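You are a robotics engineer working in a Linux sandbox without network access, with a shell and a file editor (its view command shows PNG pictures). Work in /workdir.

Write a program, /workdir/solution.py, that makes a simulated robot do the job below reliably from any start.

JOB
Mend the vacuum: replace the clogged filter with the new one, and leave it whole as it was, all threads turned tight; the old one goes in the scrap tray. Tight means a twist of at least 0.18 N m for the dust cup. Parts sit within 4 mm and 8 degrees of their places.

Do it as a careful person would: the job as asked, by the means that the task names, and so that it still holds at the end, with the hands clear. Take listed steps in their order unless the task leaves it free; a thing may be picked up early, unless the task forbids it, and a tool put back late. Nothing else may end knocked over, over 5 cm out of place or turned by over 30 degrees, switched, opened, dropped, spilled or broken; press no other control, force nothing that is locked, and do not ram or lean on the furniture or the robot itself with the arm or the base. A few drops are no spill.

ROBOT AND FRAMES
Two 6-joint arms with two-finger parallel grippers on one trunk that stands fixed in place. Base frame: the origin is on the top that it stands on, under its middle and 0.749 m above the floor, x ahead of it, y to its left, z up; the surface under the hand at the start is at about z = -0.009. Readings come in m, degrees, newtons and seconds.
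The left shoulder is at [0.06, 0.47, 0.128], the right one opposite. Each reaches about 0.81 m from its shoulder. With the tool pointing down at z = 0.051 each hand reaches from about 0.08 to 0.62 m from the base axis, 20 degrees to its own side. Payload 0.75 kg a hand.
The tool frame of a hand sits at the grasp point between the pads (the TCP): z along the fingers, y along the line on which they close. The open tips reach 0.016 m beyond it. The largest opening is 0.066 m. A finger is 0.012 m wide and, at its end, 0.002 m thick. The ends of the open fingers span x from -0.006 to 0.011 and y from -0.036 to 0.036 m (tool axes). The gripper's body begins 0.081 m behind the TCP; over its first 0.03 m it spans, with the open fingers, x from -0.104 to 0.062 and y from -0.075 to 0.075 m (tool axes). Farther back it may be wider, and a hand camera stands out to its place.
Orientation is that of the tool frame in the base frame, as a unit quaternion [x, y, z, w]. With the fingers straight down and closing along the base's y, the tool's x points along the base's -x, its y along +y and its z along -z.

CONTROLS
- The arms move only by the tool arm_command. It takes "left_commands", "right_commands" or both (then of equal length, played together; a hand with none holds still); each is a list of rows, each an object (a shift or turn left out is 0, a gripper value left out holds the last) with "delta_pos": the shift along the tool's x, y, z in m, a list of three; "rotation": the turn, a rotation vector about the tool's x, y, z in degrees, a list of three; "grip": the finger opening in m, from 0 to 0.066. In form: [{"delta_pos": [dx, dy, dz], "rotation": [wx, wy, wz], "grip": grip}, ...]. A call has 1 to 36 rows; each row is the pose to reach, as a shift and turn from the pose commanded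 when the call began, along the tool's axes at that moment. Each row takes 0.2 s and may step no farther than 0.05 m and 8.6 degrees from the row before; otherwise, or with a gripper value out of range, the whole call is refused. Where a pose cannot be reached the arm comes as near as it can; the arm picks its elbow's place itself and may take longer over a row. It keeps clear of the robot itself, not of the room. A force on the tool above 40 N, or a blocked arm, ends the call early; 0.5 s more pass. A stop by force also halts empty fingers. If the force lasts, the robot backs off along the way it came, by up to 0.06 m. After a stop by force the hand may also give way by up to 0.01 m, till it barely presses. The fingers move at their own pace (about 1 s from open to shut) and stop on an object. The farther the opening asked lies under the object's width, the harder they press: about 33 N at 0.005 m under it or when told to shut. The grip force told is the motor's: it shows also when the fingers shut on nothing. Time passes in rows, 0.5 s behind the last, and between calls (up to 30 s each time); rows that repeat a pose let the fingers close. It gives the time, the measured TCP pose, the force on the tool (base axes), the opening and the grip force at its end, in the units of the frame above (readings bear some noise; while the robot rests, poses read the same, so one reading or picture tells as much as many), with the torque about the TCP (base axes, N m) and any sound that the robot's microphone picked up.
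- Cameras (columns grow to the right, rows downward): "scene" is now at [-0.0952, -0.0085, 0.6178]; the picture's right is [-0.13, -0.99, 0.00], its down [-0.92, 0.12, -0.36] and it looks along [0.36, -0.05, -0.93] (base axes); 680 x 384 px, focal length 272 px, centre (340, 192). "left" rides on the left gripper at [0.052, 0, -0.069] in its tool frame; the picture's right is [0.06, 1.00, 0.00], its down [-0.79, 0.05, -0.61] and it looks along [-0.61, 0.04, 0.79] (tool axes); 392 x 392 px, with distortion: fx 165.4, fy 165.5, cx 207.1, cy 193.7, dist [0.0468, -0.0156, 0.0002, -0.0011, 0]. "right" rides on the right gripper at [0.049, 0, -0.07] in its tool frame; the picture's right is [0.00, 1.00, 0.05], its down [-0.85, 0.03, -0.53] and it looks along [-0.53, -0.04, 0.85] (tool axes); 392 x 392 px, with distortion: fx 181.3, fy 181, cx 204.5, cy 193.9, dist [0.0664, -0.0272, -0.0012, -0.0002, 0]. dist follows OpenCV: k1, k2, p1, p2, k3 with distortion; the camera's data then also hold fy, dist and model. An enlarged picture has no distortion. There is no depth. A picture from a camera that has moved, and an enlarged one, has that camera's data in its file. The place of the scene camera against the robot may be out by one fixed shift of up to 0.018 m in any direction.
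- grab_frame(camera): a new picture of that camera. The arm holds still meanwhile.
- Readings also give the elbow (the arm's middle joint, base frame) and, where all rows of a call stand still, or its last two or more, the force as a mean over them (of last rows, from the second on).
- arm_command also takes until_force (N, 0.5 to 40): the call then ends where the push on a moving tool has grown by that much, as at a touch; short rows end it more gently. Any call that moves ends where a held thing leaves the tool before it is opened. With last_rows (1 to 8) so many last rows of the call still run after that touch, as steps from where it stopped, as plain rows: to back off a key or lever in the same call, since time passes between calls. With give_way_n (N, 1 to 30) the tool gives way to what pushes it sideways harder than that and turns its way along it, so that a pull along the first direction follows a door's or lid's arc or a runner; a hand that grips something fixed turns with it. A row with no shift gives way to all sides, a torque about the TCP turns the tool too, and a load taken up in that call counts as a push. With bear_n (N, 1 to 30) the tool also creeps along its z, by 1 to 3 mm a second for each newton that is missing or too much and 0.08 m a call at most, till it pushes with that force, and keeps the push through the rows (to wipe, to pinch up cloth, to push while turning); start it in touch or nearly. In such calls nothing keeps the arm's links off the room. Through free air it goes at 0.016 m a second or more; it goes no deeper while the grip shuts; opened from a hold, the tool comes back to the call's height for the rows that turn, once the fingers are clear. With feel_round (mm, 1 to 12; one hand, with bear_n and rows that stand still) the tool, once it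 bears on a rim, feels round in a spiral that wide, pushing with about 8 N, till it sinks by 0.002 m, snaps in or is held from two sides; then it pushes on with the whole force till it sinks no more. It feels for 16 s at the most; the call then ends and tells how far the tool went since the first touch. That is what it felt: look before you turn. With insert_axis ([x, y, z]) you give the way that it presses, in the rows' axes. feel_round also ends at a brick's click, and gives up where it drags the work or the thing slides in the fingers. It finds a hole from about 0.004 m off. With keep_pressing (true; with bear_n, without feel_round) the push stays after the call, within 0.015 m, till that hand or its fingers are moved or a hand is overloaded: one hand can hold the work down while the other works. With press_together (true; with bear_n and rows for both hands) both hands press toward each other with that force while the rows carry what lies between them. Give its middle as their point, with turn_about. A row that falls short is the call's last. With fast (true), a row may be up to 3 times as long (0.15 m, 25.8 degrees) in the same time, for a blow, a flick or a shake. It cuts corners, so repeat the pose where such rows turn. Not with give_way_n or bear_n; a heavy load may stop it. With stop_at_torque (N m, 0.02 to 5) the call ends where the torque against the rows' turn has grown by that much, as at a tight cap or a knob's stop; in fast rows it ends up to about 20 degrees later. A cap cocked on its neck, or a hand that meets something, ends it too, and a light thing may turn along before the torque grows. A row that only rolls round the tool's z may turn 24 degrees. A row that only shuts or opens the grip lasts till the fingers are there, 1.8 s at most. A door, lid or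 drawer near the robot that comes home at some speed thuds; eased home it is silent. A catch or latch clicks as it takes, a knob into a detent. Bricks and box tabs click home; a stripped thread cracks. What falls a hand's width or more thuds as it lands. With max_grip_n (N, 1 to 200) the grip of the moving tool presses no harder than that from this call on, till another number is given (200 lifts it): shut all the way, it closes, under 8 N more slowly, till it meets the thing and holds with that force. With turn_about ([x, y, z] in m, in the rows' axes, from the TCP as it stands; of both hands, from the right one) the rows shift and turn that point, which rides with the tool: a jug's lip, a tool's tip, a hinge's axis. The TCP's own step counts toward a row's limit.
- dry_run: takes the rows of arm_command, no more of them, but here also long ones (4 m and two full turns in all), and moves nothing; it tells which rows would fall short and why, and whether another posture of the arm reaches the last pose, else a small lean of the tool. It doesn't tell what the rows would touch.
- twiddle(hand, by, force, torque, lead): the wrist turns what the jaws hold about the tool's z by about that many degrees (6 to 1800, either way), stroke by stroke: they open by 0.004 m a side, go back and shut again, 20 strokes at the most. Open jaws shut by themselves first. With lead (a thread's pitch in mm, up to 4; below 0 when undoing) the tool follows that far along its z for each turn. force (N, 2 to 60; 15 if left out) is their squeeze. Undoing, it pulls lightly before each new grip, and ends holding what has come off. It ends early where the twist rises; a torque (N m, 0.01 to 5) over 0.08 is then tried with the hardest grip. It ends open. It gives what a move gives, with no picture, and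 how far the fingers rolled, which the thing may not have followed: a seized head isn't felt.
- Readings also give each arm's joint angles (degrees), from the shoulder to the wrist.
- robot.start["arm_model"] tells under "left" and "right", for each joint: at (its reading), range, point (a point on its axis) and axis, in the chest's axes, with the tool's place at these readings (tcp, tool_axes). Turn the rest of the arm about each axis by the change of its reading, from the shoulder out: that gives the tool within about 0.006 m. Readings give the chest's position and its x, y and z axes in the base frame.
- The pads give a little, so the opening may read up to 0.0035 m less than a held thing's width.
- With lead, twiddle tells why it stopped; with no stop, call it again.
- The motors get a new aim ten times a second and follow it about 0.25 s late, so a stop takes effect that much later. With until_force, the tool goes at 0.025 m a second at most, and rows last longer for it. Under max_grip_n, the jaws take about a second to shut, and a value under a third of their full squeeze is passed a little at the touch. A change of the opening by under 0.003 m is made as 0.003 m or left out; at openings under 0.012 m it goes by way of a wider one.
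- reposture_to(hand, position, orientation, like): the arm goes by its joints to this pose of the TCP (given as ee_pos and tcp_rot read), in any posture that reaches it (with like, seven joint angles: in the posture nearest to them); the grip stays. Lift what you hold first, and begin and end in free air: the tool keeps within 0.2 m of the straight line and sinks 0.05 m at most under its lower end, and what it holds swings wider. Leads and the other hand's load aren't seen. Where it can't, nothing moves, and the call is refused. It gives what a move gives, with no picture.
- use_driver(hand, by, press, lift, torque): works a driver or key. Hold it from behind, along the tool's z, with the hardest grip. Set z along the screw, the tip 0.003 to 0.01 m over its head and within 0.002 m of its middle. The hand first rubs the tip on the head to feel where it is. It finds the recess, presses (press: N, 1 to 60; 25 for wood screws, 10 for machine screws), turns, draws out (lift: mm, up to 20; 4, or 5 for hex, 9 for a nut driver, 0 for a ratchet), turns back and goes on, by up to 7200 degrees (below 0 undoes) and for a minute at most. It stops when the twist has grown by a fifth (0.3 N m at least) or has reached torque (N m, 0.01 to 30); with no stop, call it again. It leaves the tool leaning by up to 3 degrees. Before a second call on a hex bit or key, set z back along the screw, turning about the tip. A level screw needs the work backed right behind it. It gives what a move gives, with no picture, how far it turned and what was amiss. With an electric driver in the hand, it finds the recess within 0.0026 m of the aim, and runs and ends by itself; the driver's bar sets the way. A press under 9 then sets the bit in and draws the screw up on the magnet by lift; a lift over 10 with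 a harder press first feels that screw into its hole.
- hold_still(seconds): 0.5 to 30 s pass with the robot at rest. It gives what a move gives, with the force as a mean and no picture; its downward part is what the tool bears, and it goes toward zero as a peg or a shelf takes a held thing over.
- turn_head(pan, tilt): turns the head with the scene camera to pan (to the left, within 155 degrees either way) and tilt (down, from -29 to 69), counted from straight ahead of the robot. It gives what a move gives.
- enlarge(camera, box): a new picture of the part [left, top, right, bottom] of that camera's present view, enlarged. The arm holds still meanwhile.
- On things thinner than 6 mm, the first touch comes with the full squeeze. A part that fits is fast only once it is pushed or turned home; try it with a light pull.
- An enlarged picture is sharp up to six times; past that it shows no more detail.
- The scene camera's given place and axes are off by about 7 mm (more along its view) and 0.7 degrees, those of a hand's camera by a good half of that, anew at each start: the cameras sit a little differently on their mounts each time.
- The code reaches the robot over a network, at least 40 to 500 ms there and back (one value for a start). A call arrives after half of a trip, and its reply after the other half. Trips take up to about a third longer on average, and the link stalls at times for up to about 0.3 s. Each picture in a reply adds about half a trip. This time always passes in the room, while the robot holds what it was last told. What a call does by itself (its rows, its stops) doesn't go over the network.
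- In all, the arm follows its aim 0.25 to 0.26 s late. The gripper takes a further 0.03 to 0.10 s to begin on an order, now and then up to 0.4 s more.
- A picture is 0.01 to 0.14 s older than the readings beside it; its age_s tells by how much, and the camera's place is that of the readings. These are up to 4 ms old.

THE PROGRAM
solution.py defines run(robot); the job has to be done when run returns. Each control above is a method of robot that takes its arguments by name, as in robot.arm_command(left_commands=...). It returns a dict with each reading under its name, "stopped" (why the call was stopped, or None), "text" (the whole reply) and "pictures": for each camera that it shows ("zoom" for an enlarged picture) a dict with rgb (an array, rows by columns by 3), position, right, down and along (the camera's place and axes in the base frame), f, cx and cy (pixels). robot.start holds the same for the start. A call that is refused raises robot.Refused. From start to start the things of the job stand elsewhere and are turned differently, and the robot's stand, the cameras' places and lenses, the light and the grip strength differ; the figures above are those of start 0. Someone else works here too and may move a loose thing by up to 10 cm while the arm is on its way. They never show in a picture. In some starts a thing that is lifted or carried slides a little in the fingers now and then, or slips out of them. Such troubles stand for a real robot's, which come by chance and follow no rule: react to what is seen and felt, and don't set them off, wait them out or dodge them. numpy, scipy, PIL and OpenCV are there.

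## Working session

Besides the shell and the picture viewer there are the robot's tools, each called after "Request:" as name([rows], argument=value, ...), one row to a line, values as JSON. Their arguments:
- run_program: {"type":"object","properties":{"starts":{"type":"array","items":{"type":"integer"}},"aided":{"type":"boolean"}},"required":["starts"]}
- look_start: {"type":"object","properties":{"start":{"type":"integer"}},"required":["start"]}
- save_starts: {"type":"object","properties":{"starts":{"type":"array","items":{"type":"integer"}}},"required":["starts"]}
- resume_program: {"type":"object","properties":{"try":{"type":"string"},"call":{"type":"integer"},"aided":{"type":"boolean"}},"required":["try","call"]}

Start 0 reads:
clock: 0.0
left_ee_pos: [0.2863, 0.306, 0.3168]
left_tcp_rot: [0.0, 1.0, 0.002, -0.003]
left_wrist_force: [0.7, -0.3, 0.3]
left_torque: [0.03, -0.01, 0.01]
left_width: 0.0659
left_gripper_force: 0.1
left_joint angles: [35.9, -12.6, 0.0, 86.6, 0.0, 106.5, 35.9]
left_elbow: [0.0541, 0.4739, 0.4341]
right_ee_pos: [0.3, -0.4696, 0.3259]
right_tcp_rot: [-0.003, 1.0, -0.001, -0.003]
right_wrist_force: [0.2, -0.5, -0.9]
right_torque: [-0.05, -0.06, 0.01]
right_width: 0.0659
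right_gripper_force: 0.1
right_joint angles: [0.1, -19.3, 0.0, 91.0, -0.1, 108.8, -0.3]
right_elbow: [0.017, -0.47, 0.4309]
chest position: [0.0001, 0.0001, 0.128]
chest axes: [[1.0, 0.0, 0.0], [0.0, 1.0, 0.0], [0.0, 0.0, 1.0]]
head pan, tilt: [-7.4, 68.8]
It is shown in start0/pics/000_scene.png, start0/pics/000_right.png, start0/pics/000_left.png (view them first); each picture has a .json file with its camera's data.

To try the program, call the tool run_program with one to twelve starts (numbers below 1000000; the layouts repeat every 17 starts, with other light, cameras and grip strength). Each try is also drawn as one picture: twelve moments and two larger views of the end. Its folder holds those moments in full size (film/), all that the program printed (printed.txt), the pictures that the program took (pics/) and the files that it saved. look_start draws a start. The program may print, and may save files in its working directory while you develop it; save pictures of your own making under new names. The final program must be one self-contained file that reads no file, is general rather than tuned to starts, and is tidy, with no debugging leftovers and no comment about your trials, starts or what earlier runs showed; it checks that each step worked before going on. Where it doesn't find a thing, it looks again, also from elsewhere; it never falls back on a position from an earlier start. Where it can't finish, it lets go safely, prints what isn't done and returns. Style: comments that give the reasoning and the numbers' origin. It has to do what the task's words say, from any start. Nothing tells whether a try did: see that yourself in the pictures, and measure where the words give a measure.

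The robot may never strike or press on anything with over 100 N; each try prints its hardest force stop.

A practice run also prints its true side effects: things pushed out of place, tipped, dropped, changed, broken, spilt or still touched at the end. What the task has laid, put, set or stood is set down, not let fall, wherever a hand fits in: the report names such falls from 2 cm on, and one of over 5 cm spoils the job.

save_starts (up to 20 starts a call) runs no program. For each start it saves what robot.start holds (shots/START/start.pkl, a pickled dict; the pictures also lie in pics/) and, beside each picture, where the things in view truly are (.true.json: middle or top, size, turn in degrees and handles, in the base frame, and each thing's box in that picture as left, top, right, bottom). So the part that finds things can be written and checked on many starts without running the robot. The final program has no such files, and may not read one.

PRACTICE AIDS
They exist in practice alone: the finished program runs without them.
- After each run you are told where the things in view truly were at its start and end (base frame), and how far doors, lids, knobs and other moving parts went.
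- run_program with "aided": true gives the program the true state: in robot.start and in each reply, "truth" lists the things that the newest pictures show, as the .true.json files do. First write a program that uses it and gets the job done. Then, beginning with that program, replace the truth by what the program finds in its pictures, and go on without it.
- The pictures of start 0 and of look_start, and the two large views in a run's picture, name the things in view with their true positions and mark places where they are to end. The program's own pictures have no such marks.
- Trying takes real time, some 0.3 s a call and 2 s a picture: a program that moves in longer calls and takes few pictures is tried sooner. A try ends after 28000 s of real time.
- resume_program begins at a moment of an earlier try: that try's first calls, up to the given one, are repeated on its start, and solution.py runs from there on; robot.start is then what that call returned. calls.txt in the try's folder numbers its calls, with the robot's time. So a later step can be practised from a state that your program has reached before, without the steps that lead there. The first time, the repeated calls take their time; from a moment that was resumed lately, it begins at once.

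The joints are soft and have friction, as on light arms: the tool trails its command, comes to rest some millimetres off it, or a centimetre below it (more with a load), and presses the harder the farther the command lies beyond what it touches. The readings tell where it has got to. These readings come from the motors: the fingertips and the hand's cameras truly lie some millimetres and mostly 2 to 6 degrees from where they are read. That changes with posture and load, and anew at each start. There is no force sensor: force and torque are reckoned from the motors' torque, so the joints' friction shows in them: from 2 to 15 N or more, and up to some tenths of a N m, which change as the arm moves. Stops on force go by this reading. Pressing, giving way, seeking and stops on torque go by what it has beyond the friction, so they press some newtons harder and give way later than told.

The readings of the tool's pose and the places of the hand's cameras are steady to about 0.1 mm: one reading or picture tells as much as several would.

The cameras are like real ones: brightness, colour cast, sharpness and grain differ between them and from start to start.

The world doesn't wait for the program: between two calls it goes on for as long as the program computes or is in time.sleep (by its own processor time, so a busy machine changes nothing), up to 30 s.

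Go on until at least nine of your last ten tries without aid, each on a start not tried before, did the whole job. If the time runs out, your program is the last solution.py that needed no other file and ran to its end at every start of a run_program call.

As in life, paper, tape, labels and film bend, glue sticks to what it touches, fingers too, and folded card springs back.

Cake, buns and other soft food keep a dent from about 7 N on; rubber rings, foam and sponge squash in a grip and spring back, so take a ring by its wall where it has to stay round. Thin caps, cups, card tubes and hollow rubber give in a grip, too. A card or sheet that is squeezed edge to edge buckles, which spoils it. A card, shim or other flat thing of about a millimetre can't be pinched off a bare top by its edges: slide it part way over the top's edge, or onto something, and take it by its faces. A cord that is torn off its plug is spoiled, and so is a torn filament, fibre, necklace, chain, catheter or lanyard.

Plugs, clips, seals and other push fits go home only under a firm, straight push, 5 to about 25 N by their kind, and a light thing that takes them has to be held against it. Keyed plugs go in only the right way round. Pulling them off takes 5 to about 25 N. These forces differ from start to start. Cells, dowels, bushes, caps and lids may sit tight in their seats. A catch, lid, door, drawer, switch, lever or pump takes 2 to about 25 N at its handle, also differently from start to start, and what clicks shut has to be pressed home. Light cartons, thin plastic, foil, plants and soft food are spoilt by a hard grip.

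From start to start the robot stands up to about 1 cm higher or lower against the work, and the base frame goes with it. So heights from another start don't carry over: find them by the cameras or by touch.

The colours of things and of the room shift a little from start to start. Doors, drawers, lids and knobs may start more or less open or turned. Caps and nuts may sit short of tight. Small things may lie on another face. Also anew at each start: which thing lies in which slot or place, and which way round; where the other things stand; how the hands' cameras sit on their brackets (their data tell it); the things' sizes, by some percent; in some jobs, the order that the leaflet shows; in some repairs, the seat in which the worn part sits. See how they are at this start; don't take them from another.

```bash
cd /workdir; ls -laR . | head -50; cat start0/pics/*.json; nproc; free -g; python3 -V; pip list 2>/dev/null
```

```text
.:
total 16
drwxr-xr-x  4 agent agent 4096 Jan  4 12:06 .
drwxr-xr-x 22 root  root  4096 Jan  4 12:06 ..
drwxr-xr-x  2 agent agent 4096 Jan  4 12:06 pics
drwxr-xr-x  3 agent agent 4096 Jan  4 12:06 start0

./pics:
total 8
drwxr-xr-x 2 agent agent 4096 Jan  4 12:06 .
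drwxr-xr-x 4 agent agent 4096 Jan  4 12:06 ..

./start0:
total 12
drwxr-xr-x 3 agent agent 4096 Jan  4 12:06 .
drwxr-xr-x 4 agent agent 4096 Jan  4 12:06 ..
drwxr-xr-x 2 agent agent 4096 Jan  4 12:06 pics

./start0/pics:
total 720
drwxr-xr-x 2 agent agent   4096 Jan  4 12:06 .
drwxr-xr-x 3 agent agent   4096 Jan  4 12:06 ..
-rw-r--r-- 1 agent agent    275 Jan  1  1970 000_left.json
-rw-r--r-- 1 agent agent 171417 Jan  1  1970 000_left.png
-rw-r--r-- 1 agent agent    281 Jan  1  1970 000_right.json
-rw-r--r-- 1 agent agent 166215 Jan  1  1970 000_right.png
-rw-r--r-- 1 agent agent    200 Jan  1  1970 000_scene.json
-rw-r--r-- 1 agent agent 373934 Jan  1  1970 000_scene.png
{"position": [0.2344, 0.3071, 0.386], "right": [-0.0585, 0.9982, 0.0038], "down": [0.7949, 0.0443, 0.6051], "along": [0.6038, 0.0385, -0.7961], "f": 165.4, "cx": 207.1, "cy": 193.7, "fy": 165.5, "dist": [0.0468, -0.0156, 0.0002, -0.0011, 0], "model": "radial", "age_s": 0.04}{"position": [0.2509, -0.4692, 0.3944], "right": [-0.0055, 0.9987, -0.0515], "down": [0.8497, 0.0318, 0.5264], "along": [0.5273, -0.0408, -0.8487], "f": 181.3, "cx": 204.5, "cy": 193.9, "fy": 181.0, "dist": [0.0664, -0.0272, -0.0012, -0.0002, 0], "model": "radial", "age_s": 0.041}{"position": [-0.0952, -0.0085, 0.6178], "right": [-0.1294, -0.9916, 0.0], "down": [-0.9242, 0.1206, -0.3624], "along": [0.3593, -0.0469, -0.932], "f": 272.4, "cx": 340.0, "cy": 192.0, "age_s": 0.045}2
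               total        used        free      shared  buff/cache   available
Mem:               3           0           3           0           0           3
Swap:              0           0           0
Python 3.13.15
```

View /workdir/start0/pics/000_scene.png

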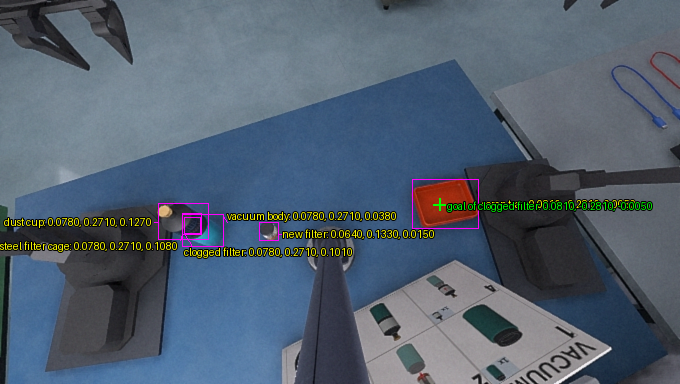

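View /workdir/start0/pics/000_right.png

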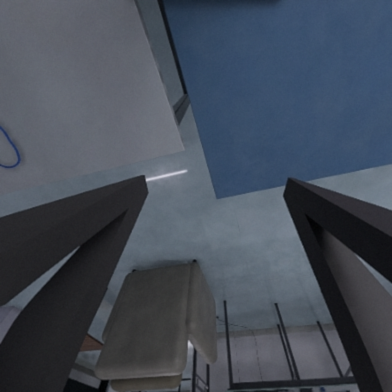

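View /workdir/start0/pics/000_left.png

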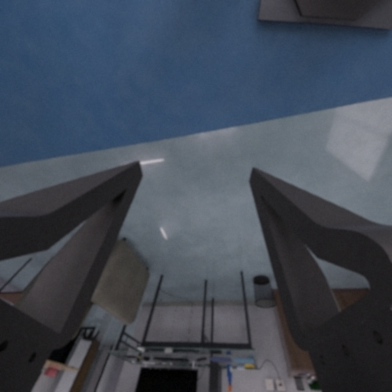

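Request:
save_starts(starts=[0,1,2,3,4,5,6,7,8,9,10,11,12,13,14,15,16])

```text
shots/0: start.pkl, pics/000_scene.true.json, pics/000_right.true.json, pics/000_left.true.json
shots/1: start.pkl, pics/000_scene.true.json, pics/000_right.true.json, pics/000_left.true.json
shots/2: start.pkl, pics/000_scene.true.json, pics/000_right.true.json, pics/000_left.true.json
shots/3: start.pkl, pics/000_scene.true.json, pics/000_right.true.json, pics/000_left.true.json
shots/4: start.pkl, pics/000_scene.true.json, pics/000_right.true.json, pics/000_left.true.json
shots/5: start.pkl, pics/000_scene.true.json, pics/000_right.true.json, pics/000_left.true.json
shots/6: start.pkl, pics/000_scene.true.json, pics/000_right.true.json, pics/000_left.true.json
shots/7: start.pkl, pics/000_scene.true.json, pics/000_right.true.json, pics/000_left.true.json
shots/8: start.pkl, pics/000_scene.true.json, pics/000_right.true.json, pics/000_left.true.json
shots/9: start.pkl, pics/000_scene.true.json, pics/000_right.true.json, pics/000_left.true.json
shots/10: start.pkl, pics/000_scene.true.json, pics/000_right.true.json, pics/000_left.true.json
shots/11: start.pkl, pics/000_scene.true.json, pics/000_right.true.json, pics/000_left.true.json
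shots/12: start.pkl, pics/000_scene.true.json, pics/000_right.true.json, pics/000_left.true.json
shots/13: start.pkl, pics/000_scene.true.json, pics/000_right.true.json, pics/000_left.true.json
shots/14: start.pkl, pics/000_scene.true.json, pics/000_right.true.json, pics/000_left.true.json
shots/15: start.pkl, pics/000_scene.true.json, pics/000_right.true.json, pics/000_left.true.json
shots/16: start.pkl, pics/000_scene.true.json, pics/000_right.true.json, pics/000_left.true.json
```

Request:
look_start(start=0)

```text
clock: 0.0
left_ee_pos: [0.2863, 0.306, 0.3168]
left_tcp_rot: [0.0, 1.0, 0.002, -0.003]
left_wrist_force: [0.7, -0.3, 0.3]
left_torque: [0.03, -0.01, 0.01]
left_width: 0.0659
left_gripper_force: 0.1
left_joint angles: [35.9, -12.6, 0.0, 86.6, 0.0, 106.5, 35.9]
left_elbow: [0.0541, 0.4739, 0.4341]
right_ee_pos: [0.3, -0.4696, 0.3259]
right_tcp_rot: [-0.003, 1.0, -0.001, -0.003]
right_wrist_force: [0.2, -0.5, -0.9]
right_torque: [-0.05, -0.06, 0.01]
right_width: 0.0659
right_gripper_force: 0.1
right_joint angles: [0.1, -19.3, 0.0, 91.0, -0.1, 108.8, -0.3]
right_elbow: [0.017, -0.47, 0.4309]
chest position: [0.0001, 0.0001, 0.128]
chest axes: [[1.0, 0.0, 0.0], [0.0, 1.0, 0.0], [0.0, 0.0, 1.0]]
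head pan, tilt: [-7.4, 68.8]
pictures: runs/002_start0/pics/000_scene.png, runs/002_start0/pics/000_right.png, runs/002_start0/pics/000_left.png
```

```bash
cd /workdir; ls; ls shots/0 shots/0/pics; cat shots/0/pics/000_scene.true.json; echo; python3 -c "
import pickle
d=pickle.load(open('shots/0/start.pkl','rb'))
for k,v in d.items():
    if k!='pictures': print(k, repr(v))
for k,v in d['pictures'].items(): print(k, {a:(b if a!='rgb' else b.shape) for a,b in v.items()})
"; python3 -c "
import cv2, scipy, numpy, PIL; print(cv2.__version__, scipy.__version__, numpy.__version__, PIL.__version__)
import matplotlib"
```

```text
pics
runs
shots
start0
shots/0:
pics
start.pkl

shots/0/pics:
000_left.json
000_left.png
000_left.true.json
000_right.json
000_right.png
000_right.true.json
000_scene.json
000_scene.png
000_scene.true.json
{"time_s": 0.0, "things": [{"name": "vacuum body", "centre": [0.078, 0.271, 0.038], "size": [0.053, 0.053, 0.095], "yaw": 139.0, "tilt": 0, "foot_top_z": [-0.009, 0.086], "box": [182, 214, 223, 246]}, {"name": "new filter", "centre": [0.064, 0.133, 0.015], "size": [0.033, 0.033, 0.047], "yaw": -154.0, "tilt": 0, "foot_top_z": [-0.009, 0.038], "box": [259, 222, 278, 240]}, {"name": "steel filter cage", "centre": [0.078, 0.271, 0.108], "size": [0.04, 0.04, 0.044], "yaw": 139.0, "tilt": 0, "foot_top_z": [0.086, 0.13], "box": [182, 213, 201, 234]}, {"name": "dust cup", "centre": [0.078, 0.271, 0.127], "size": [0.053, 0.053, 0.105], "yaw": -139.0, "tilt": 0, "foot_top_z": [0.074, 0.179], "box": [158, 203, 208, 239]}, {"name": "clogged filter", "centre": [0.078, 0.271, 0.101], "size": [0.033, 0.033, 0.047], "yaw": 139.0, "tilt": 0, "foot_top_z": [0.077, 0.125], "box": [184, 217, 200, 233]}, {"name": "scrap tray inside", "top": [0.081, -0.281, -0.005], "size":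 [0.12, 0.085], "yaw": 94.0}, {"name": "scrap tray", "centre": [0.081, -0.281, 0.005], "size": [0.13, 0.095, 0.028], "yaw": 94.0, "tilt": 0, "foot_top_z": [-0.009, 0.019], "box": [412, 179, 478, 228]}]}
stopped None
text 'clock: 0.0\nleft_ee_pos: [0.2863, 0.306, 0.3168]\nleft_tcp_rot: [0.0, 1.0, 0.002, -0.003]\nleft_wrist_force: [0.7, -0.3, 0.3]\nleft_torque: [0.03, -0.01, 0.01]\nleft_width: 0.0659\nleft_gripper_force: 0.1\nleft_joint angles: [35.9, -12.6, 0.0, 86.6, 0.0, 106.5, 35.9]\nleft_elbow: [0.0541, 0.4739, 0.4341]\nright_ee_pos: [0.3, -0.4696, 0.3259]\nright_tcp_rot: [-0.003, 1.0, -0.001, -0.003]\nright_wrist_force: [0.2, -0.5, -0.9]\nright_torque: [-0.05, -0.06, 0.01]\nright_width: 0.0659\nright_gripper_force: 0.1\nright_joint angles: [0.1, -19.3, 0.0, 91.0, -0.1, 108.8, -0.3]\nright_elbow: [0.017, -0.47, 0.4309]\nchest position: [0.0001, 0.0001, 0.128]\nchest axes: [[1.0, 0.0, 0.0], [0.0, 1.0, 0.0], [0.0, 0.0, 1.0]]\nhead pan, tilt: [-7.4, 68.8]'
clock 0.0
left_ee_pos [0.2863, 0.306, 0.3168]
left_tcp_rot [0.0, 1.0, 0.002, -0.003]
left_wrist_force [0.7, -0.3, 0.3]
left_torque [0.03, -0.01, 0.01]
left_width 0.0659
left_gripper_force 0.1
left_joint angles [35.9, -12.6, 0.0, 86.6, 0.0, 106.5, 35.9]
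left_elbow [0.0541, 0.4739, 0.4341]
right_ee_pos [0.3, -0.4696, 0.3259]
right_tcp_rot [-0.003, 1.0, -0.001, -0.003]
right_wrist_force [0.2, -0.5, -0.9]
right_torque [-0.05, -0.06, 0.01]
right_width 0.0659
right_gripper_force 0.1
right_joint angles [0.1, -19.3, 0.0, 91.0, -0.1, 108.8, -0.3]
right_elbow [0.017, -0.47, 0.4309]
chest position [0.0001, 0.0001, 0.128]
chest axes [[1.0, 0.0, 0.0], [0.0, 1.0, 0.0], [0.0, 0.0, 1.0]]
head pan, tilt [-7.4, 68.8]
arm_model {'left': {'at': [35.94, -12.61, 0.0, 86.61, 0.0, 106.48, 35.9], 'range': [[-175.0, 175.0], [-104.0, 70.0], [0.0, 0.0], [2.0, 178.0], [-175.0, 175.0], [-105.0, 126.0], [-175.0, 175.0]], 'point': [[0.06, 0.47, -0.048], [0.06, 0.47, 0.0], [0.06, 0.47, 0.0], [0.054, 0.4743, 0.3058], [0.2097, 0.3615, 0.3609], [0.2875, 0.3051, 0.3885], [0.2868, 0.3056, 0.2838]], 'axis': [[0.0, 0.0, -1.0], [0.587, 0.8096, 0.0], [0.0, 0.0, 0.0], [0.587, 0.8096, 0.0], [-0.7782, 0.5643, -0.2757], [0.587, 0.8096, 0.0], [0.0068, -0.0049, 1.0]], 'slides': [False, False, False, False, False, False, False], 'tcp': [0.2862, 0.306, 0.1888], 'tool_axes': [[-1.0, -0.0001, 0.006], [0.0, 1.0, 0.0049], [-0.006, 0.0049, -1.0]]}, 'right': {'at': [0.1, -19.33, 0.0, 90.97, -0.06, 108.85, -0.27], 'range': [[-175.0, 175.0], [-104.0, 70.0], [0.0, 0.0], [2.0, 178.0], [-175.0, 175.0], [-105.0, 126.0], [-175.0, 175.0]], 'point': [[0.06, -0.47, -0.048], [0.06, -0.47, 0.0], [0.06, -0.47, 0.0], [0.0169, -0.4701, 0.3028], [0.2067, -0.4697, 0.3658], [0.3016, -0.4696, 0.3973], [0.3007, -0.4697, 0.2926]], 'axis': [[0.0, 0.0, 1.0], [-0.0018, 1.0, 0.0], [0.0, 0.0, 0.0], [-0.0018, 1.0, 0.0], [0.9491, 0.0017, 0.315], [-0.0015, 1.0, -0.0009], [-0.0085, -0.0009, -1.0]], 'slides': [False, False, False, False, False, False, False], 'tcp': [0.3, -0.4697, 0.1976], 'tool_axes': [[-1.0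, -0.0054, 0.0077], [-0.0054, 1.0, -0.0009], [-0.0077, -0.0009, -1.0]]}}
scene {'position': array([-0.0952, -0.0085,  0.6178]), 'right': array([-0.1294, -0.9916,  0.    ]), 'down': array([-0.9242,  0.1206, -0.3624]), 'along': array([ 0.3593, -0.0469, -0.932 ]), 'f': 272.4, 'cx': 340.0, 'cy': 192.0, 'age_s': 0.045, 'rgb': (384, 680, 3)}
right {'position': array([ 0.2509, -0.4692,  0.3944]), 'right': array([-0.0055,  0.9987, -0.0515]), 'down': array([0.8497, 0.0318, 0.5264]), 'along': array([ 0.5273, -0.0408, -0.8487]), 'f': 181.3, 'cx': 204.5, 'cy': 193.9, 'fy': 181.0, 'dist': array([ 0.0664, -0.0272, -0.0012, -0.0002,  0.    ]), 'model': 'radial', 'age_s': 0.041, 'rgb': (392, 392, 3)}
left {'position': array([0.2344, 0.3071, 0.386 ]), 'right': array([-0.0585,  0.9982,  0.0038]), 'down': array([0.7949, 0.0443, 0.6051]), 'along': array([ 0.6038,  0.0385, -0.7961]), 'f': 165.4, 'cx': 207.1, 'cy': 193.7, 'fy': 165.5, 'dist': array([ 0.0468, -0.0156,  0.0002, -0.0011,  0.    ]), 'model': 'radial', 'age_s': 0.04, 'rgb': (392, 392, 3)}
4.12.0 1.16.1 2.3.5 12.3.0Traceback (most recent call last):
  File "<string>", line 3, in <module>
    import matplotlib
ModuleNotFoundError: No module named 'matplotlib'
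```

```bash
cd /workdir; python3 -c "
import json,pickle
for s in range(17):
    d=pickle.load(open(f'shots/{s}/start.pkl','rb'))
    print(s, d['left_ee_pos'], d['right_ee_pos'], d['head pan, tilt'], d['pictures']['scene']['position'], d['pictures']['scene']['f'])
    for t in json.load(open(f'shots/{s}/pics/000_scene.true.json'))['things']:
        print('   ',t['name'],t.get('centre',t.get('top')),t['size'],t['yaw'],t.get('tilt'),t.get('foot_top_z'))
"
python3 -c "
from PIL import Image
import pickle
for k,ss in enumerate([range(0,6),range(6,12),range(12,17)]):
    W=Image.new('RGB',(680*2,384*3))
    for i,s in enumerate(ss):
        d=pickle.load(open(f'shots/{s}/start.pkl','rb'))
        W.paste(Image.fromarray(d['pictures']['scene']['rgb']),(680*(i%2),384*(i//2)))
    W.save(f'pics/m{k}.png')
"
```

```text
0 [0.2863, 0.306, 0.3168] [0.3, -0.4696, 0.3259] [-7.4, 68.8] [-0.0952 -0.0085  0.6178] 272.4
    vacuum body [0.078, 0.271, 0.038] [0.053, 0.053, 0.095] 139.0 0 [-0.009, 0.086]
    new filter [0.064, 0.133, 0.015] [0.033, 0.033, 0.047] -154.0 0 [-0.009, 0.038]
    steel filter cage [0.078, 0.271, 0.108] [0.04, 0.04, 0.044] 139.0 0 [0.086, 0.13]
    dust cup [0.078, 0.271, 0.127] [0.053, 0.053, 0.105] -139.0 0 [0.074, 0.179]
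    clogged filter [0.078, 0.271, 0.101] [0.033, 0.033, 0.047] 139.0 0 [0.077, 0.125]
    scrap tray inside [0.081, -0.281, -0.005] [0.12, 0.085] 94.0 None None
    scrap tray [0.081, -0.281, 0.005] [0.13, 0.095, 0.028] 94.0 0 [-0.009, 0.019]
1 [0.2862, 0.047, 0.2746] [0.331, -0.2554, 0.277] [4.8, 65.3] [-0.0891  0.0059  0.6219] 270.0
    vacuum body [0.204, -0.076, 0.048] [0.055, 0.055, 0.098] -118.0 0 [-0.001, 0.097]
    new filter [0.153, -0.208, 0.023] [0.034, 0.034, 0.049] 69.0 0 [-0.001, 0.048]
    steel filter cage [0.204, -0.076, 0.12] [0.041, 0.041, 0.046] -118.0 0 [0.097, 0.143]
    dust cup [0.204, -0.076, 0.139] [0.055, 0.055, 0.109] -118.0 0 [0.084, 0.193]
    clogged filter [0.204, -0.076, 0.113] [0.034, 0.034, 0.049] -118.0 0 [0.088, 0.138]
    scrap tray inside [0.115, 0.217, 0.003] [0.12, 0.086] -89.0 None None
    vacuum leaflet [0.353, 0.049, 0.129] [0.411, 0.188, 0.259] -79.0 0 [-0.001, 0.258]
    scrap tray [0.115, 0.217, 0.012] [0.13, 0.096, 0.026] -89.0 0 [-0.001, 0.025]
2 [0.2842, 0.0602, 0.2674] [0.3089, -0.1732, 0.2679] [-10.5, 59.7] [-0.0811 -0.0146  0.6293] 256.4
    vacuum body [0.174, -0.064, 0.04] [0.055, 0.055, 0.098] -87.0 0 [-0.009, 0.089]
    new filter [0.072, -0.117, 0.016] [0.034, 0.034, 0.049] 15.0 0 [-0.009, 0.04]
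    steel filter cage [0.174, -0.064, 0.112] [0.041, 0.041, 0.046] -87.0 0 [0.089, 0.135]
    dust cup [0.174, -0.064, 0.132] [0.055, 0.055, 0.109] 39.0 0 [0.078, 0.187]
    scrap tray inside [0.437, 0.265, -0.005] [0.117, 0.089] -130.0 None None
    vacuum leaflet [0.39, -0.083, 0.119] [0.406, 0.186, 0.256] -102.0 0 [-0.009, 0.247]
    scrap tray [0.437, 0.265, 0.005] [0.127, 0.099, 0.027] -130.0 0 [-0.009, 0.018]
3 [0.2887, 0.0317, 0.2673] [0.3421, -0.2408, 0.2685] [13.9, 49.9] [-0.0688  0.0225  0.6442] 302.8
    vacuum body [0.316, -0.107, 0.041] [0.055, 0.055, 0.098] -144.0 0 [-0.008, 0.09]
    new filter [0.491, -0.3, 0.016] [0.034, 0.034, 0.049] 160.0 0 [-0.008, 0.041]
    steel filter cage [0.316, -0.107, 0.113] [0.041, 0.041, 0.046] -144.0 0 [0.09, 0.135]
    dust cup [0.316, -0.107, 0.131] [0.055, 0.055, 0.109] -144.0 0 [0.077, 0.186]
    clogged filter [0.316, -0.107, 0.106] [0.034, 0.034, 0.049] -144.0 0 [0.081, 0.13]
    scrap tray inside [0.198, 0.318, -0.005] [0.116, 0.085] -126.0 None None
    vacuum leaflet [0.529, 0.063, 0.124] [0.418, 0.191, 0.264] -91.0 0 [-0.008, 0.255]
    scrap tray [0.198, 0.318, 0.005] [0.126, 0.094, 0.027] -126.0 0 [-0.008, 0.018]
4 [0.3293, 0.1317, 0.2732] [0.3182, -0.1565, 0.2733] [11.0, 65.2] [-0.0899  0.0137  0.622 ] 270.7
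    vacuum body [0.232, -0.108, 0.047] [0.054, 0.054, 0.096] -89.0 0 [-0.001, 0.095]
    new filter [0.371, 0.039, 0.023] [0.033, 0.033, 0.048] 118.0 0 [-0.001, 0.047]
    steel filter cage [0.232, -0.108, 0.118] [0.04, 0.04, 0.045] -89.0 0 [0.095, 0.14]
    dust cup [0.232, -0.108, 0.137] [0.054, 0.054, 0.107] -11.0 0 [0.084, 0.191]
    clogged filter [0.232, -0.108, 0.111] [0.033, 0.033, 0.048] -89.0 0 [0.087, 0.135]
    scrap tray inside [0.301, 0.373, 0.003] [0.116, 0.084] -76.0 None None
    vacuum leaflet [0.524, 0.115, 0.129] [0.41, 0.188, 0.259] -80.0 0 [-0.001, 0.258]
    scrap tray [0.301, 0.373, 0.013] [0.125, 0.093, 0.027] -76.0 0 [-0.001, 0.026]
5 [0.2879, 0.0395, 0.2565] [0.2854, -0.2102, 0.2828] [8.0, 50.1] [-0.0673  0.0131  0.6438] 288.5
    vacuum body [0.362, -0.136, 0.042] [0.048, 0.048, 0.085] -52.0 0 [-0.001, 0.084]
    new filter [0.333, -0.333, 0.021] [0.029, 0.029, 0.043] 89.0 0 [-0.001, 0.042]
    steel filter cage [0.362, -0.136, 0.104] [0.036, 0.036, 0.04] -52.0 0 [0.084, 0.124]
    dust cup [0.362, -0.136, 0.122] [0.048, 0.048, 0.094] 95.0 0 [0.075, 0.169]
    clogged filter [0.362, -0.136, 0.098] [0.029, 0.029, 0.043] -52.0 0 [0.077, 0.12]
    scrap tray inside [0.241, 0.288, 0.003] [0.118, 0.089] -73.0 None None
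    vacuum leaflet [0.54, 0.112, 0.122] [0.389, 0.178, 0.245] -75.0 0 [-0.001, 0.245]
    scrap tray [0.241, 0.288, 0.013] [0.127, 0.099, 0.027] -73.0 0 [-0.001, 0.026]
6 [0.2895, 0.0277, 0.2709] [0.3226, -0.2662, 0.2697] [-0.8, 56.4] [-0.0749 -0.0012  0.6341] 244.3
    vacuum body [0.215, -0.2, 0.043] [0.054, 0.054, 0.095] -71.0 0 [-0.004, 0.091]
    new filter [0.377, -0.047, 0.02] [0.033, 0.033, 0.048] -23.0 0 [-0.004, 0.043]
    steel filter cage [0.215, -0.2, 0.113] [0.04, 0.04, 0.045] -71.0 0 [0.091, 0.136]
    dust cup [0.215, -0.2, 0.133] [0.054, 0.054, 0.106] 43.0 0 [0.08, 0.186]
    clogged filter [0.215, -0.2, 0.107] [0.033, 0.033, 0.048] -71.0 0 [0.083, 0.131]
    scrap tray inside [0.264, 0.463, -0.001] [0.115, 0.088] -65.0 None None
    vacuum leaflet [0.558, 0.072, 0.122] [0.399, 0.183, 0.252] -75.0 0 [-0.004, 0.247]
7 [0.3002, 0.4695, 0.3252] [0.2784, -0.362, 0.3412] [-0.5, 66.1] [-9.000e-02 -6.000e-04  6.209e-01] 312.8
    vacuum body [0.056, -0.216, 0.045] [0.054, 0.054, 0.095] -33.0 0 [-0.002, 0.093]
    new filter [0.238, -0.402, 0.022] [0.033, 0.033, 0.048] 95.0 0 [-0.002, 0.045]
    steel filter cage [0.056, -0.216, 0.115] [0.04, 0.04, 0.044] -33.0 0 [0.093, 0.137]
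    dust cup [0.056, -0.216, 0.133] [0.054, 0.054, 0.105] -33.0 0 [0.081, 0.186]
    clogged filter [0.056, -0.216, 0.108] [0.033, 0.033, 0.048] -33.0 0 [0.085, 0.132]
    scrap tray inside [0.221, 0.177, 0.002] [0.111, 0.086] -128.0 None None
    vacuum leaflet [0.439, -0.233, 0.123] [0.396, 0.182, 0.25] -100.0 0 [-0.002, 0.248]
    scrap tray [0.221, 0.177, 0.012] [0.12, 0.096, 0.028] -128.0 0 [-0.002, 0.025]
8 [0.3007, 0.4699, 0.3198] [0.2891, -0.303, 0.3236] [-9.0, 68.8] [-0.0954 -0.0102  0.6178] 260.2
    vacuum body [0.136, -0.286, 0.035] [0.051, 0.051, 0.09] -172.0 0 [-0.01, 0.081]
    new filter [0.166, 0.082, 0.013] [0.031, 0.031, 0.045] -111.0 0 [-0.01, 0.035]
    steel filter cage [0.136, -0.286, 0.102] [0.038, 0.038, 0.042] -172.0 0 [0.081, 0.123]
    dust cup [0.136, -0.286, 0.119] [0.051, 0.051, 0.1] -172.0 0 [0.069, 0.169]
    clogged filter [0.136, -0.286, 0.095] [0.031, 0.031, 0.045] -172.0 0 [0.073, 0.118]
    scrap tray inside [0.313, 0.34, -0.006] [0.118, 0.087] -109.0 None None
    scrap tray [0.313, 0.34, 0.004] [0.127, 0.097, 0.027] -109.0 0 [-0.01, 0.018]
9 [0.287, 0.0479, 0.2746] [0.2949, -0.1965, 0.2803] [-15.0, 68.2] [-0.0958 -0.0171  0.6184] 287.2
    vacuum body [0.259, -0.031, 0.039] [0.048, 0.048, 0.086] -55.0 0 [-0.004, 0.082]
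    new filter [0.19, -0.461, 0.017] [0.029, 0.029, 0.043] 54.0 0 [-0.004, 0.039]
    steel filter cage [0.259, -0.031, 0.102] [0.036, 0.036, 0.04] -55.0 0 [0.082, 0.122]
    dust cup [0.259, -0.031, 0.118] [0.048, 0.048, 0.095] -55.0 0 [0.071, 0.166]
    clogged filter [0.259, -0.031, 0.096] [0.029, 0.029, 0.043] -55.0 0 [0.074, 0.117]
    scrap tray inside [0.358, 0.288, 0.0] [0.112, 0.088] -96.0 None None
    vacuum leaflet [0.517, -0.146, 0.121] [0.396, 0.182, 0.25] -100.0 0 [-0.004, 0.246]
    scrap tray [0.358, 0.288, 0.009] [0.121, 0.098, 0.026] -96.0 0 [-0.004, 0.022]
10 [0.3963, 0.4704, 0.266] [0.352, -0.4569, 0.2706] [6.9, 56.8] [-0.076   0.0102  0.6335] 305.2
    vacuum body [0.321, -0.26, 0.043] [0.054, 0.054, 0.096] -95.0 0 [-0.005, 0.091]
    new filter [0.407, -0.326, 0.019] [0.033, 0.033, 0.048] -140.0 0 [-0.005, 0.043]
    steel filter cage [0.321, -0.26, 0.114] [0.04, 0.04, 0.045] -95.0 0 [0.091, 0.136]
    dust cup [0.321, -0.26, 0.132] [0.054, 0.054, 0.106] -95.0 0 [0.079, 0.185]
    clogged filter [0.321, -0.26, 0.107] [0.033, 0.033, 0.048] -95.0 0 [0.083, 0.131]
    scrap tray inside [0.134, 0.255, -0.001] [0.112, 0.083] -91.0 None None
    scrap tray [0.134, 0.255, 0.009] [0.122, 0.092, 0.027] -91.0 0 [-0.005, 0.023]
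11 [0.3001, 0.4704, 0.3185] [0.3182, -0.3808, 0.3221] [-28.0, 64.0] [-0.0952 -0.0344  0.6235] 232.4
    vacuum body [0.306, -0.255, 0.04] [0.052, 0.052, 0.093] -122.0 0 [-0.007, 0.086]
    new filter [0.286, -0.068, 0.017] [0.032, 0.032, 0.046] -24.0 0 [-0.007, 0.04]
    steel filter cage [0.306, -0.255, 0.108] [0.039, 0.039, 0.043] -122.0 0 [0.086, 0.129]
    dust cup [0.306, -0.255, 0.126] [0.052, 0.052, 0.103] -45.0 0 [0.075, 0.178]
    clogged filter [0.306, -0.255, 0.101] [0.032, 0.032, 0.046] -122.0 0 [0.078, 0.124]
    scrap tray inside [0.258, 0.075, -0.003] [0.112, 0.085] 166.0 None None
12 [0.2997, 0.4705, 0.3258] [0.2717, -0.319, 0.341] [18.6, 68.8] [-0.098   0.0208  0.6178] 261.8
    vacuum body [0.1, -0.078, 0.039] [0.049, 0.049, 0.086] -136.0 0 [-0.004, 0.082]
    new filter [0.079, -0.186, 0.018] [0.03, 0.03, 0.043] -82.0 0 [-0.004, 0.039]
    steel filter cage [0.1, -0.078, 0.103] [0.036, 0.036, 0.04] -136.0 0 [0.082, 0.123]
    dust cup [0.1, -0.078, 0.12] [0.049, 0.049, 0.096] -35.0 0 [0.072, 0.168]
    scrap tray inside [0.215, 0.225, 0.0] [0.115, 0.088] -131.0 None None
    vacuum leaflet [0.345, -0.17, 0.125] [0.408, 0.187, 0.258] -131.0 0 [-0.004, 0.254]
    scrap tray [0.215, 0.225, 0.009] [0.124, 0.098, 0.026] -131.0 0 [-0.004, 0.022]
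13 [0.3965, 0.4711, 0.2967] [0.2777, -0.3602, 0.3022] [-5.3, 60.5] [-0.0814 -0.0073  0.6282] 312.6
    vacuum body [0.316, -0.323, 0.039] [0.051, 0.051, 0.09] -59.0 0 [-0.006, 0.084]
    new filter [0.235, -0.501, 0.016] [0.031, 0.031, 0.045] -126.0 0 [-0.006, 0.039]
    steel filter cage [0.316, -0.323, 0.105] [0.038, 0.038, 0.042] -59.0 0 [0.084, 0.126]
    dust cup [0.316, -0.323, 0.123] [0.051, 0.051, 0.1] 53.0 0 [0.073, 0.173]
    clogged filter [0.316, -0.323, 0.098] [0.031, 0.031, 0.045] -59.0 0 [0.076, 0.121]
    scrap tray inside [0.109, 0.276, -0.003] [0.117, 0.084] -134.0 None None
14 [0.3964, 0.4697, 0.2628] [0.3232, -0.4703, 0.2685] [-3.6, 65.1] [-0.0885 -0.0044  0.6222] 253.2
    vacuum body [0.135, -0.243, 0.044] [0.052, 0.052, 0.093] -81.0 0 [-0.002, 0.091]
    new filter [0.088, -0.278, 0.021] [0.032, 0.032, 0.046] 104.0 0 [-0.002, 0.044]
    steel filter cage [0.135, -0.243, 0.112] [0.039, 0.039, 0.043] -81.0 0 [0.091, 0.134]
    dust cup [0.135, -0.243, 0.13] [0.052, 0.052, 0.103] -81.0 0 [0.079, 0.182]
    clogged filter [0.135, -0.243, 0.106] [0.032, 0.032, 0.046] -81.0 0 [0.083, 0.129]
    scrap tray inside [0.272, 0.273, 0.002] [0.111, 0.089] -92.0 None None
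    vacuum leaflet [0.482, -0.267, 0.121] [0.388, 0.178, 0.245] -97.0 0 [-0.002, 0.243]
    scrap tray [0.272, 0.273, 0.012] [0.121, 0.099, 0.027] -92.0 0 [-0.002, 0.026]
15 [0.3958, 0.4704, 0.254] [0.3529, -0.2755, 0.257] [-22.5, 53.0] [-0.0769 -0.0343  0.6393] 316.8
    vacuum body [0.46, -0.122, 0.036] [0.051, 0.051, 0.09] -179.0 0 [-0.009, 0.081]
    new filter [0.253, -0.272, 0.013] [0.031, 0.031, 0.045] -160.0 0 [-0.009, 0.036]
    steel filter cage [0.46, -0.122, 0.102] [0.038, 0.038, 0.042] -179.0 0 [0.081, 0.123]
    dust cup [0.46, -0.122, 0.12] [0.051, 0.051, 0.1] -139.0 0 [0.07, 0.17]
    clogged filter [0.46, -0.122, 0.096] [0.031, 0.031, 0.045] -179.0 0 [0.073, 0.118]
    scrap tray inside [0.175, -0.075, -0.005] [0.119, 0.089] 139.0 None None
    scrap tray [0.175, -0.075, 0.004] [0.129, 0.099, 0.026] 139.0 0 [-0.009, 0.017]
    vacuum leaflet [0.648, -0.068, 0.115] [0.392, 0.18, 0.248] -97.0 0 [-0.009, 0.239]
16 [0.2768, 0.0884, 0.3029] [0.2586, -0.1322, 0.3047] [-2.0, 63.1] [-0.0853 -0.0026  0.6247] 317.0
    vacuum body [0.298, -0.003, 0.042] [0.051, 0.051, 0.09] -81.0 0 [-0.003, 0.087]
    new filter [0.286, -0.196, 0.02] [0.031, 0.031, 0.045] -50.0 0 [-0.003, 0.042]
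    steel filter cage [0.298, -0.003, 0.108] [0.037, 0.037, 0.042] -81.0 0 [0.087, 0.129]
    dust cup [0.298, -0.003, 0.126] [0.051, 0.051, 0.099] 6.0 0 [0.076, 0.176]
    clogged filter [0.298, -0.003, 0.102] [0.031, 0.031, 0.045] -81.0 0 [0.079, 0.124]
    scrap tray inside [0.109, 0.183, 0.001] [0.118, 0.087] -89.0 None None
    vacuum leaflet [0.519, -0.044, 0.127] [0.412, 0.189, 0.26] -100.0 0 [-0.003, 0.258]
    scrap tray [0.109, 0.183, 0.011] [0.128, 0.096, 0.028] -89.0 0 [-0.003, 0.025]
```

View /workdir/pics/m0.png

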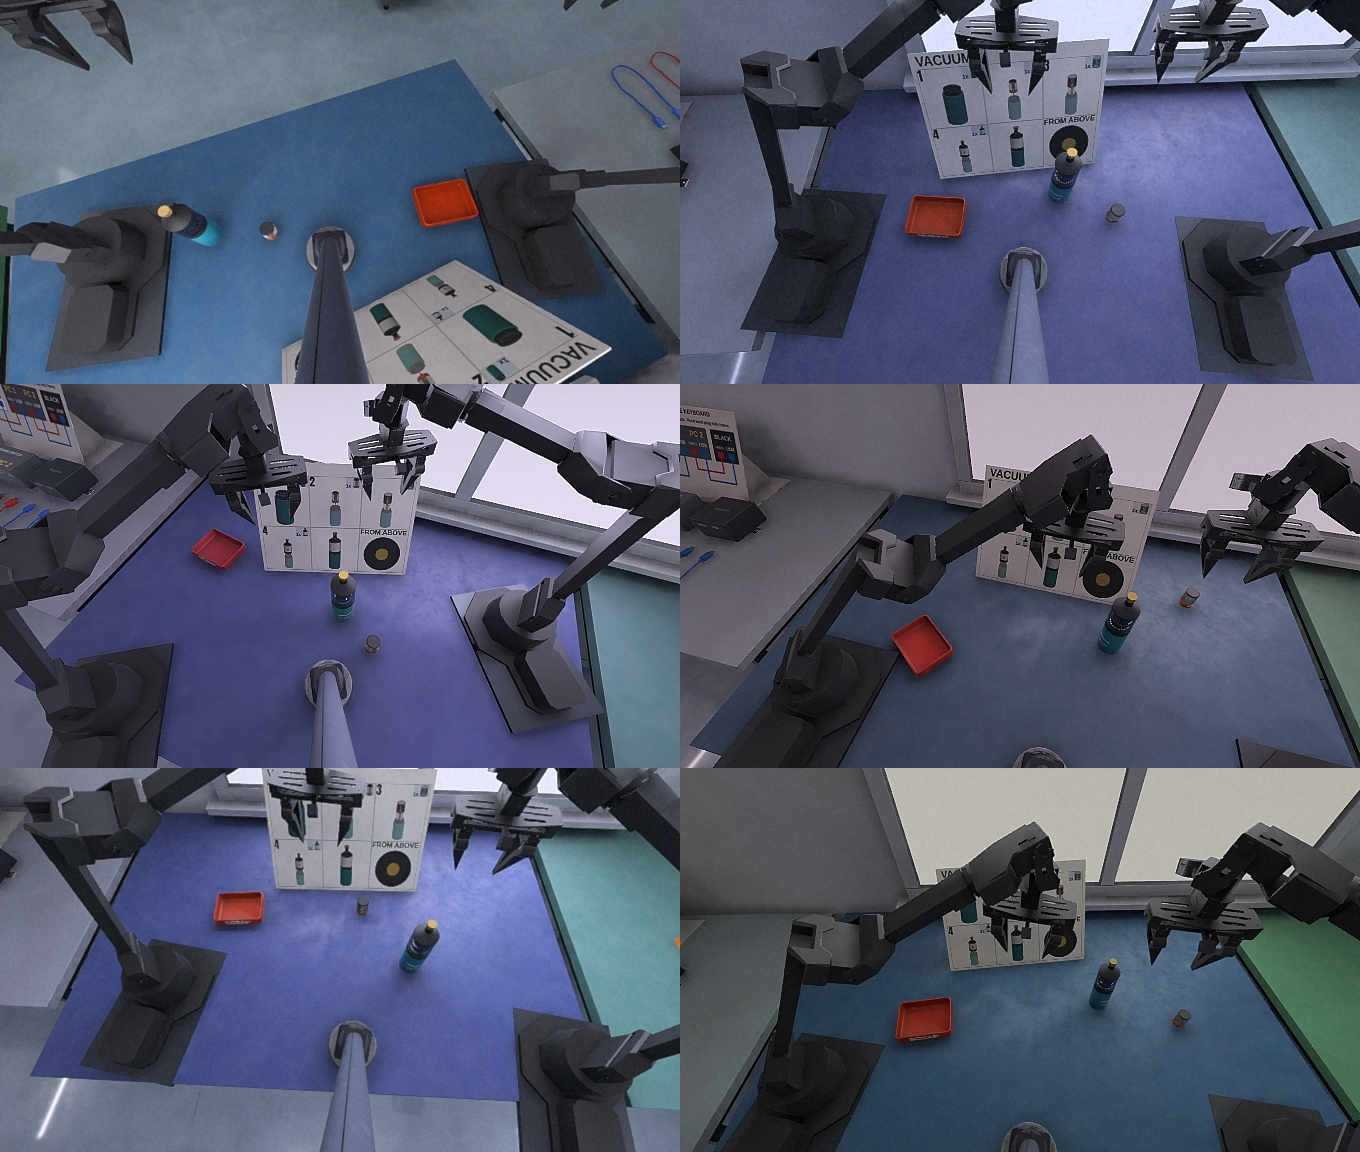

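View /workdir/pics/m1.png

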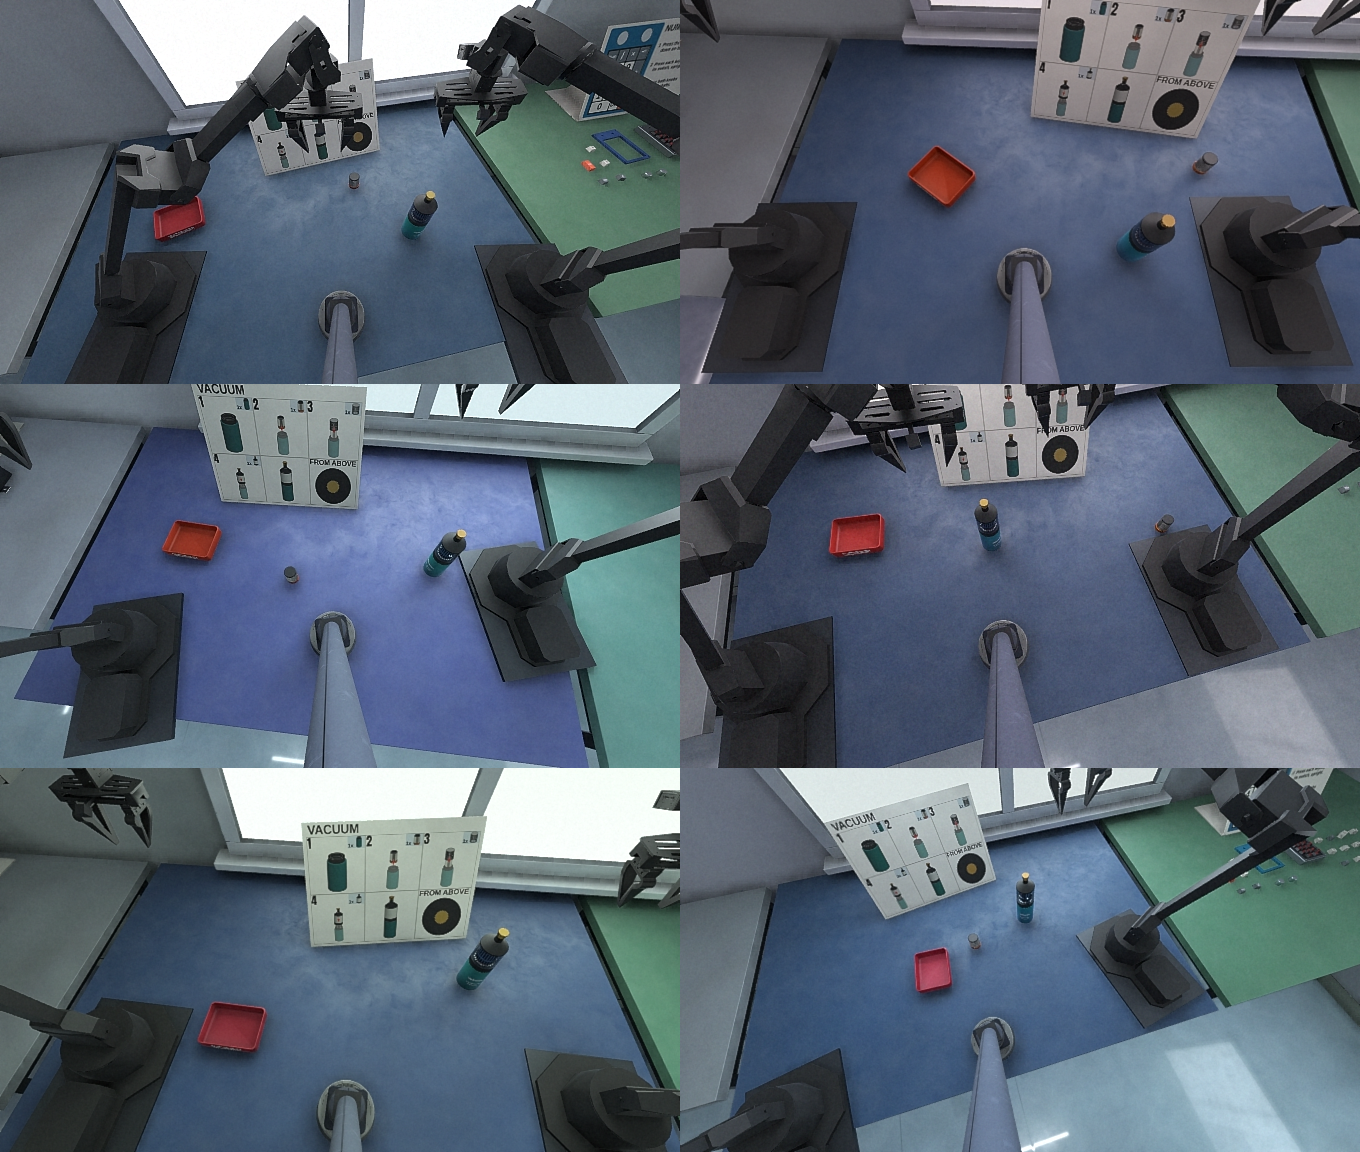

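View /workdir/pics/m2.png

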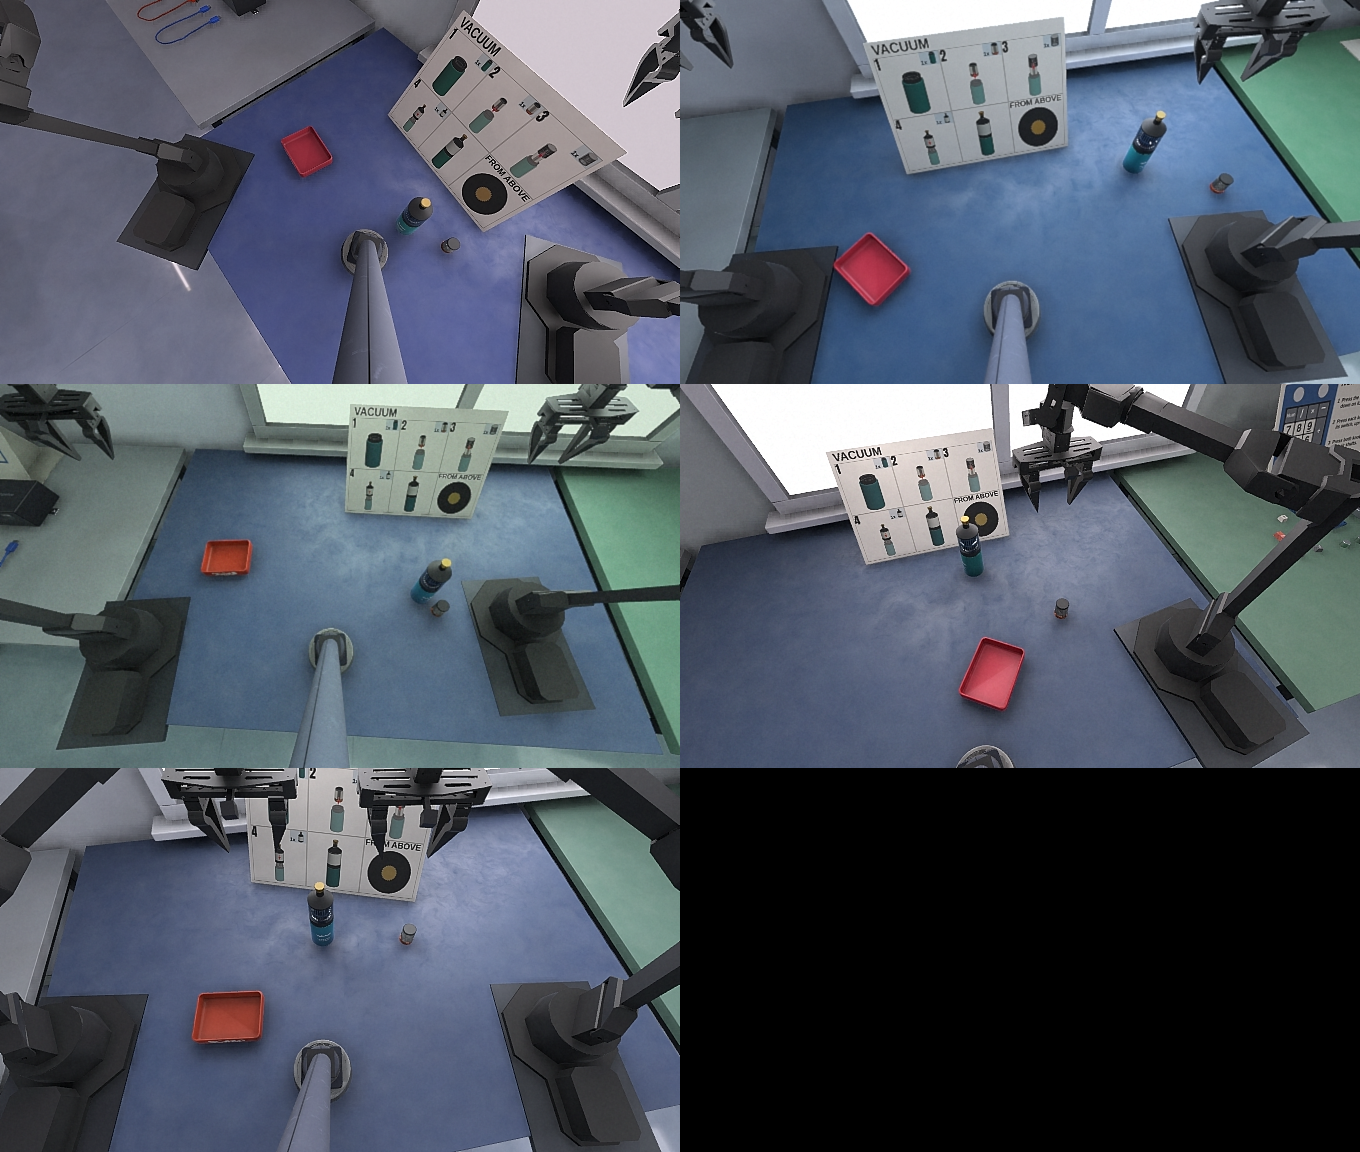

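```bash
cd /workdir; cat > solution.py <<'E'
import numpy as np
def run(robot):
    s=robot.start
    print(s['text'])
    print(s.get('truth'))
    for b in ([300,45,400,125],[390,45,490,125],[300,110,400,190],[380,110,480,190],[445,150,525,230],[455,155,519,200]):
        r=robot.enlarge(camera='scene',box=b)
        print(r['text'], {k:{a:(b if a!='rgb' else b.shape) for a,b in v.items()} for k,v in r['pictures'].items()})
    print(r.keys(), r.get('truth'))
    print([m for m in dir(robot) if not m.startswith('_')])
    r=robot.turn_head(pan=-30,tilt=50)
    print(r['text'])
E
```

```text
(no output)
```

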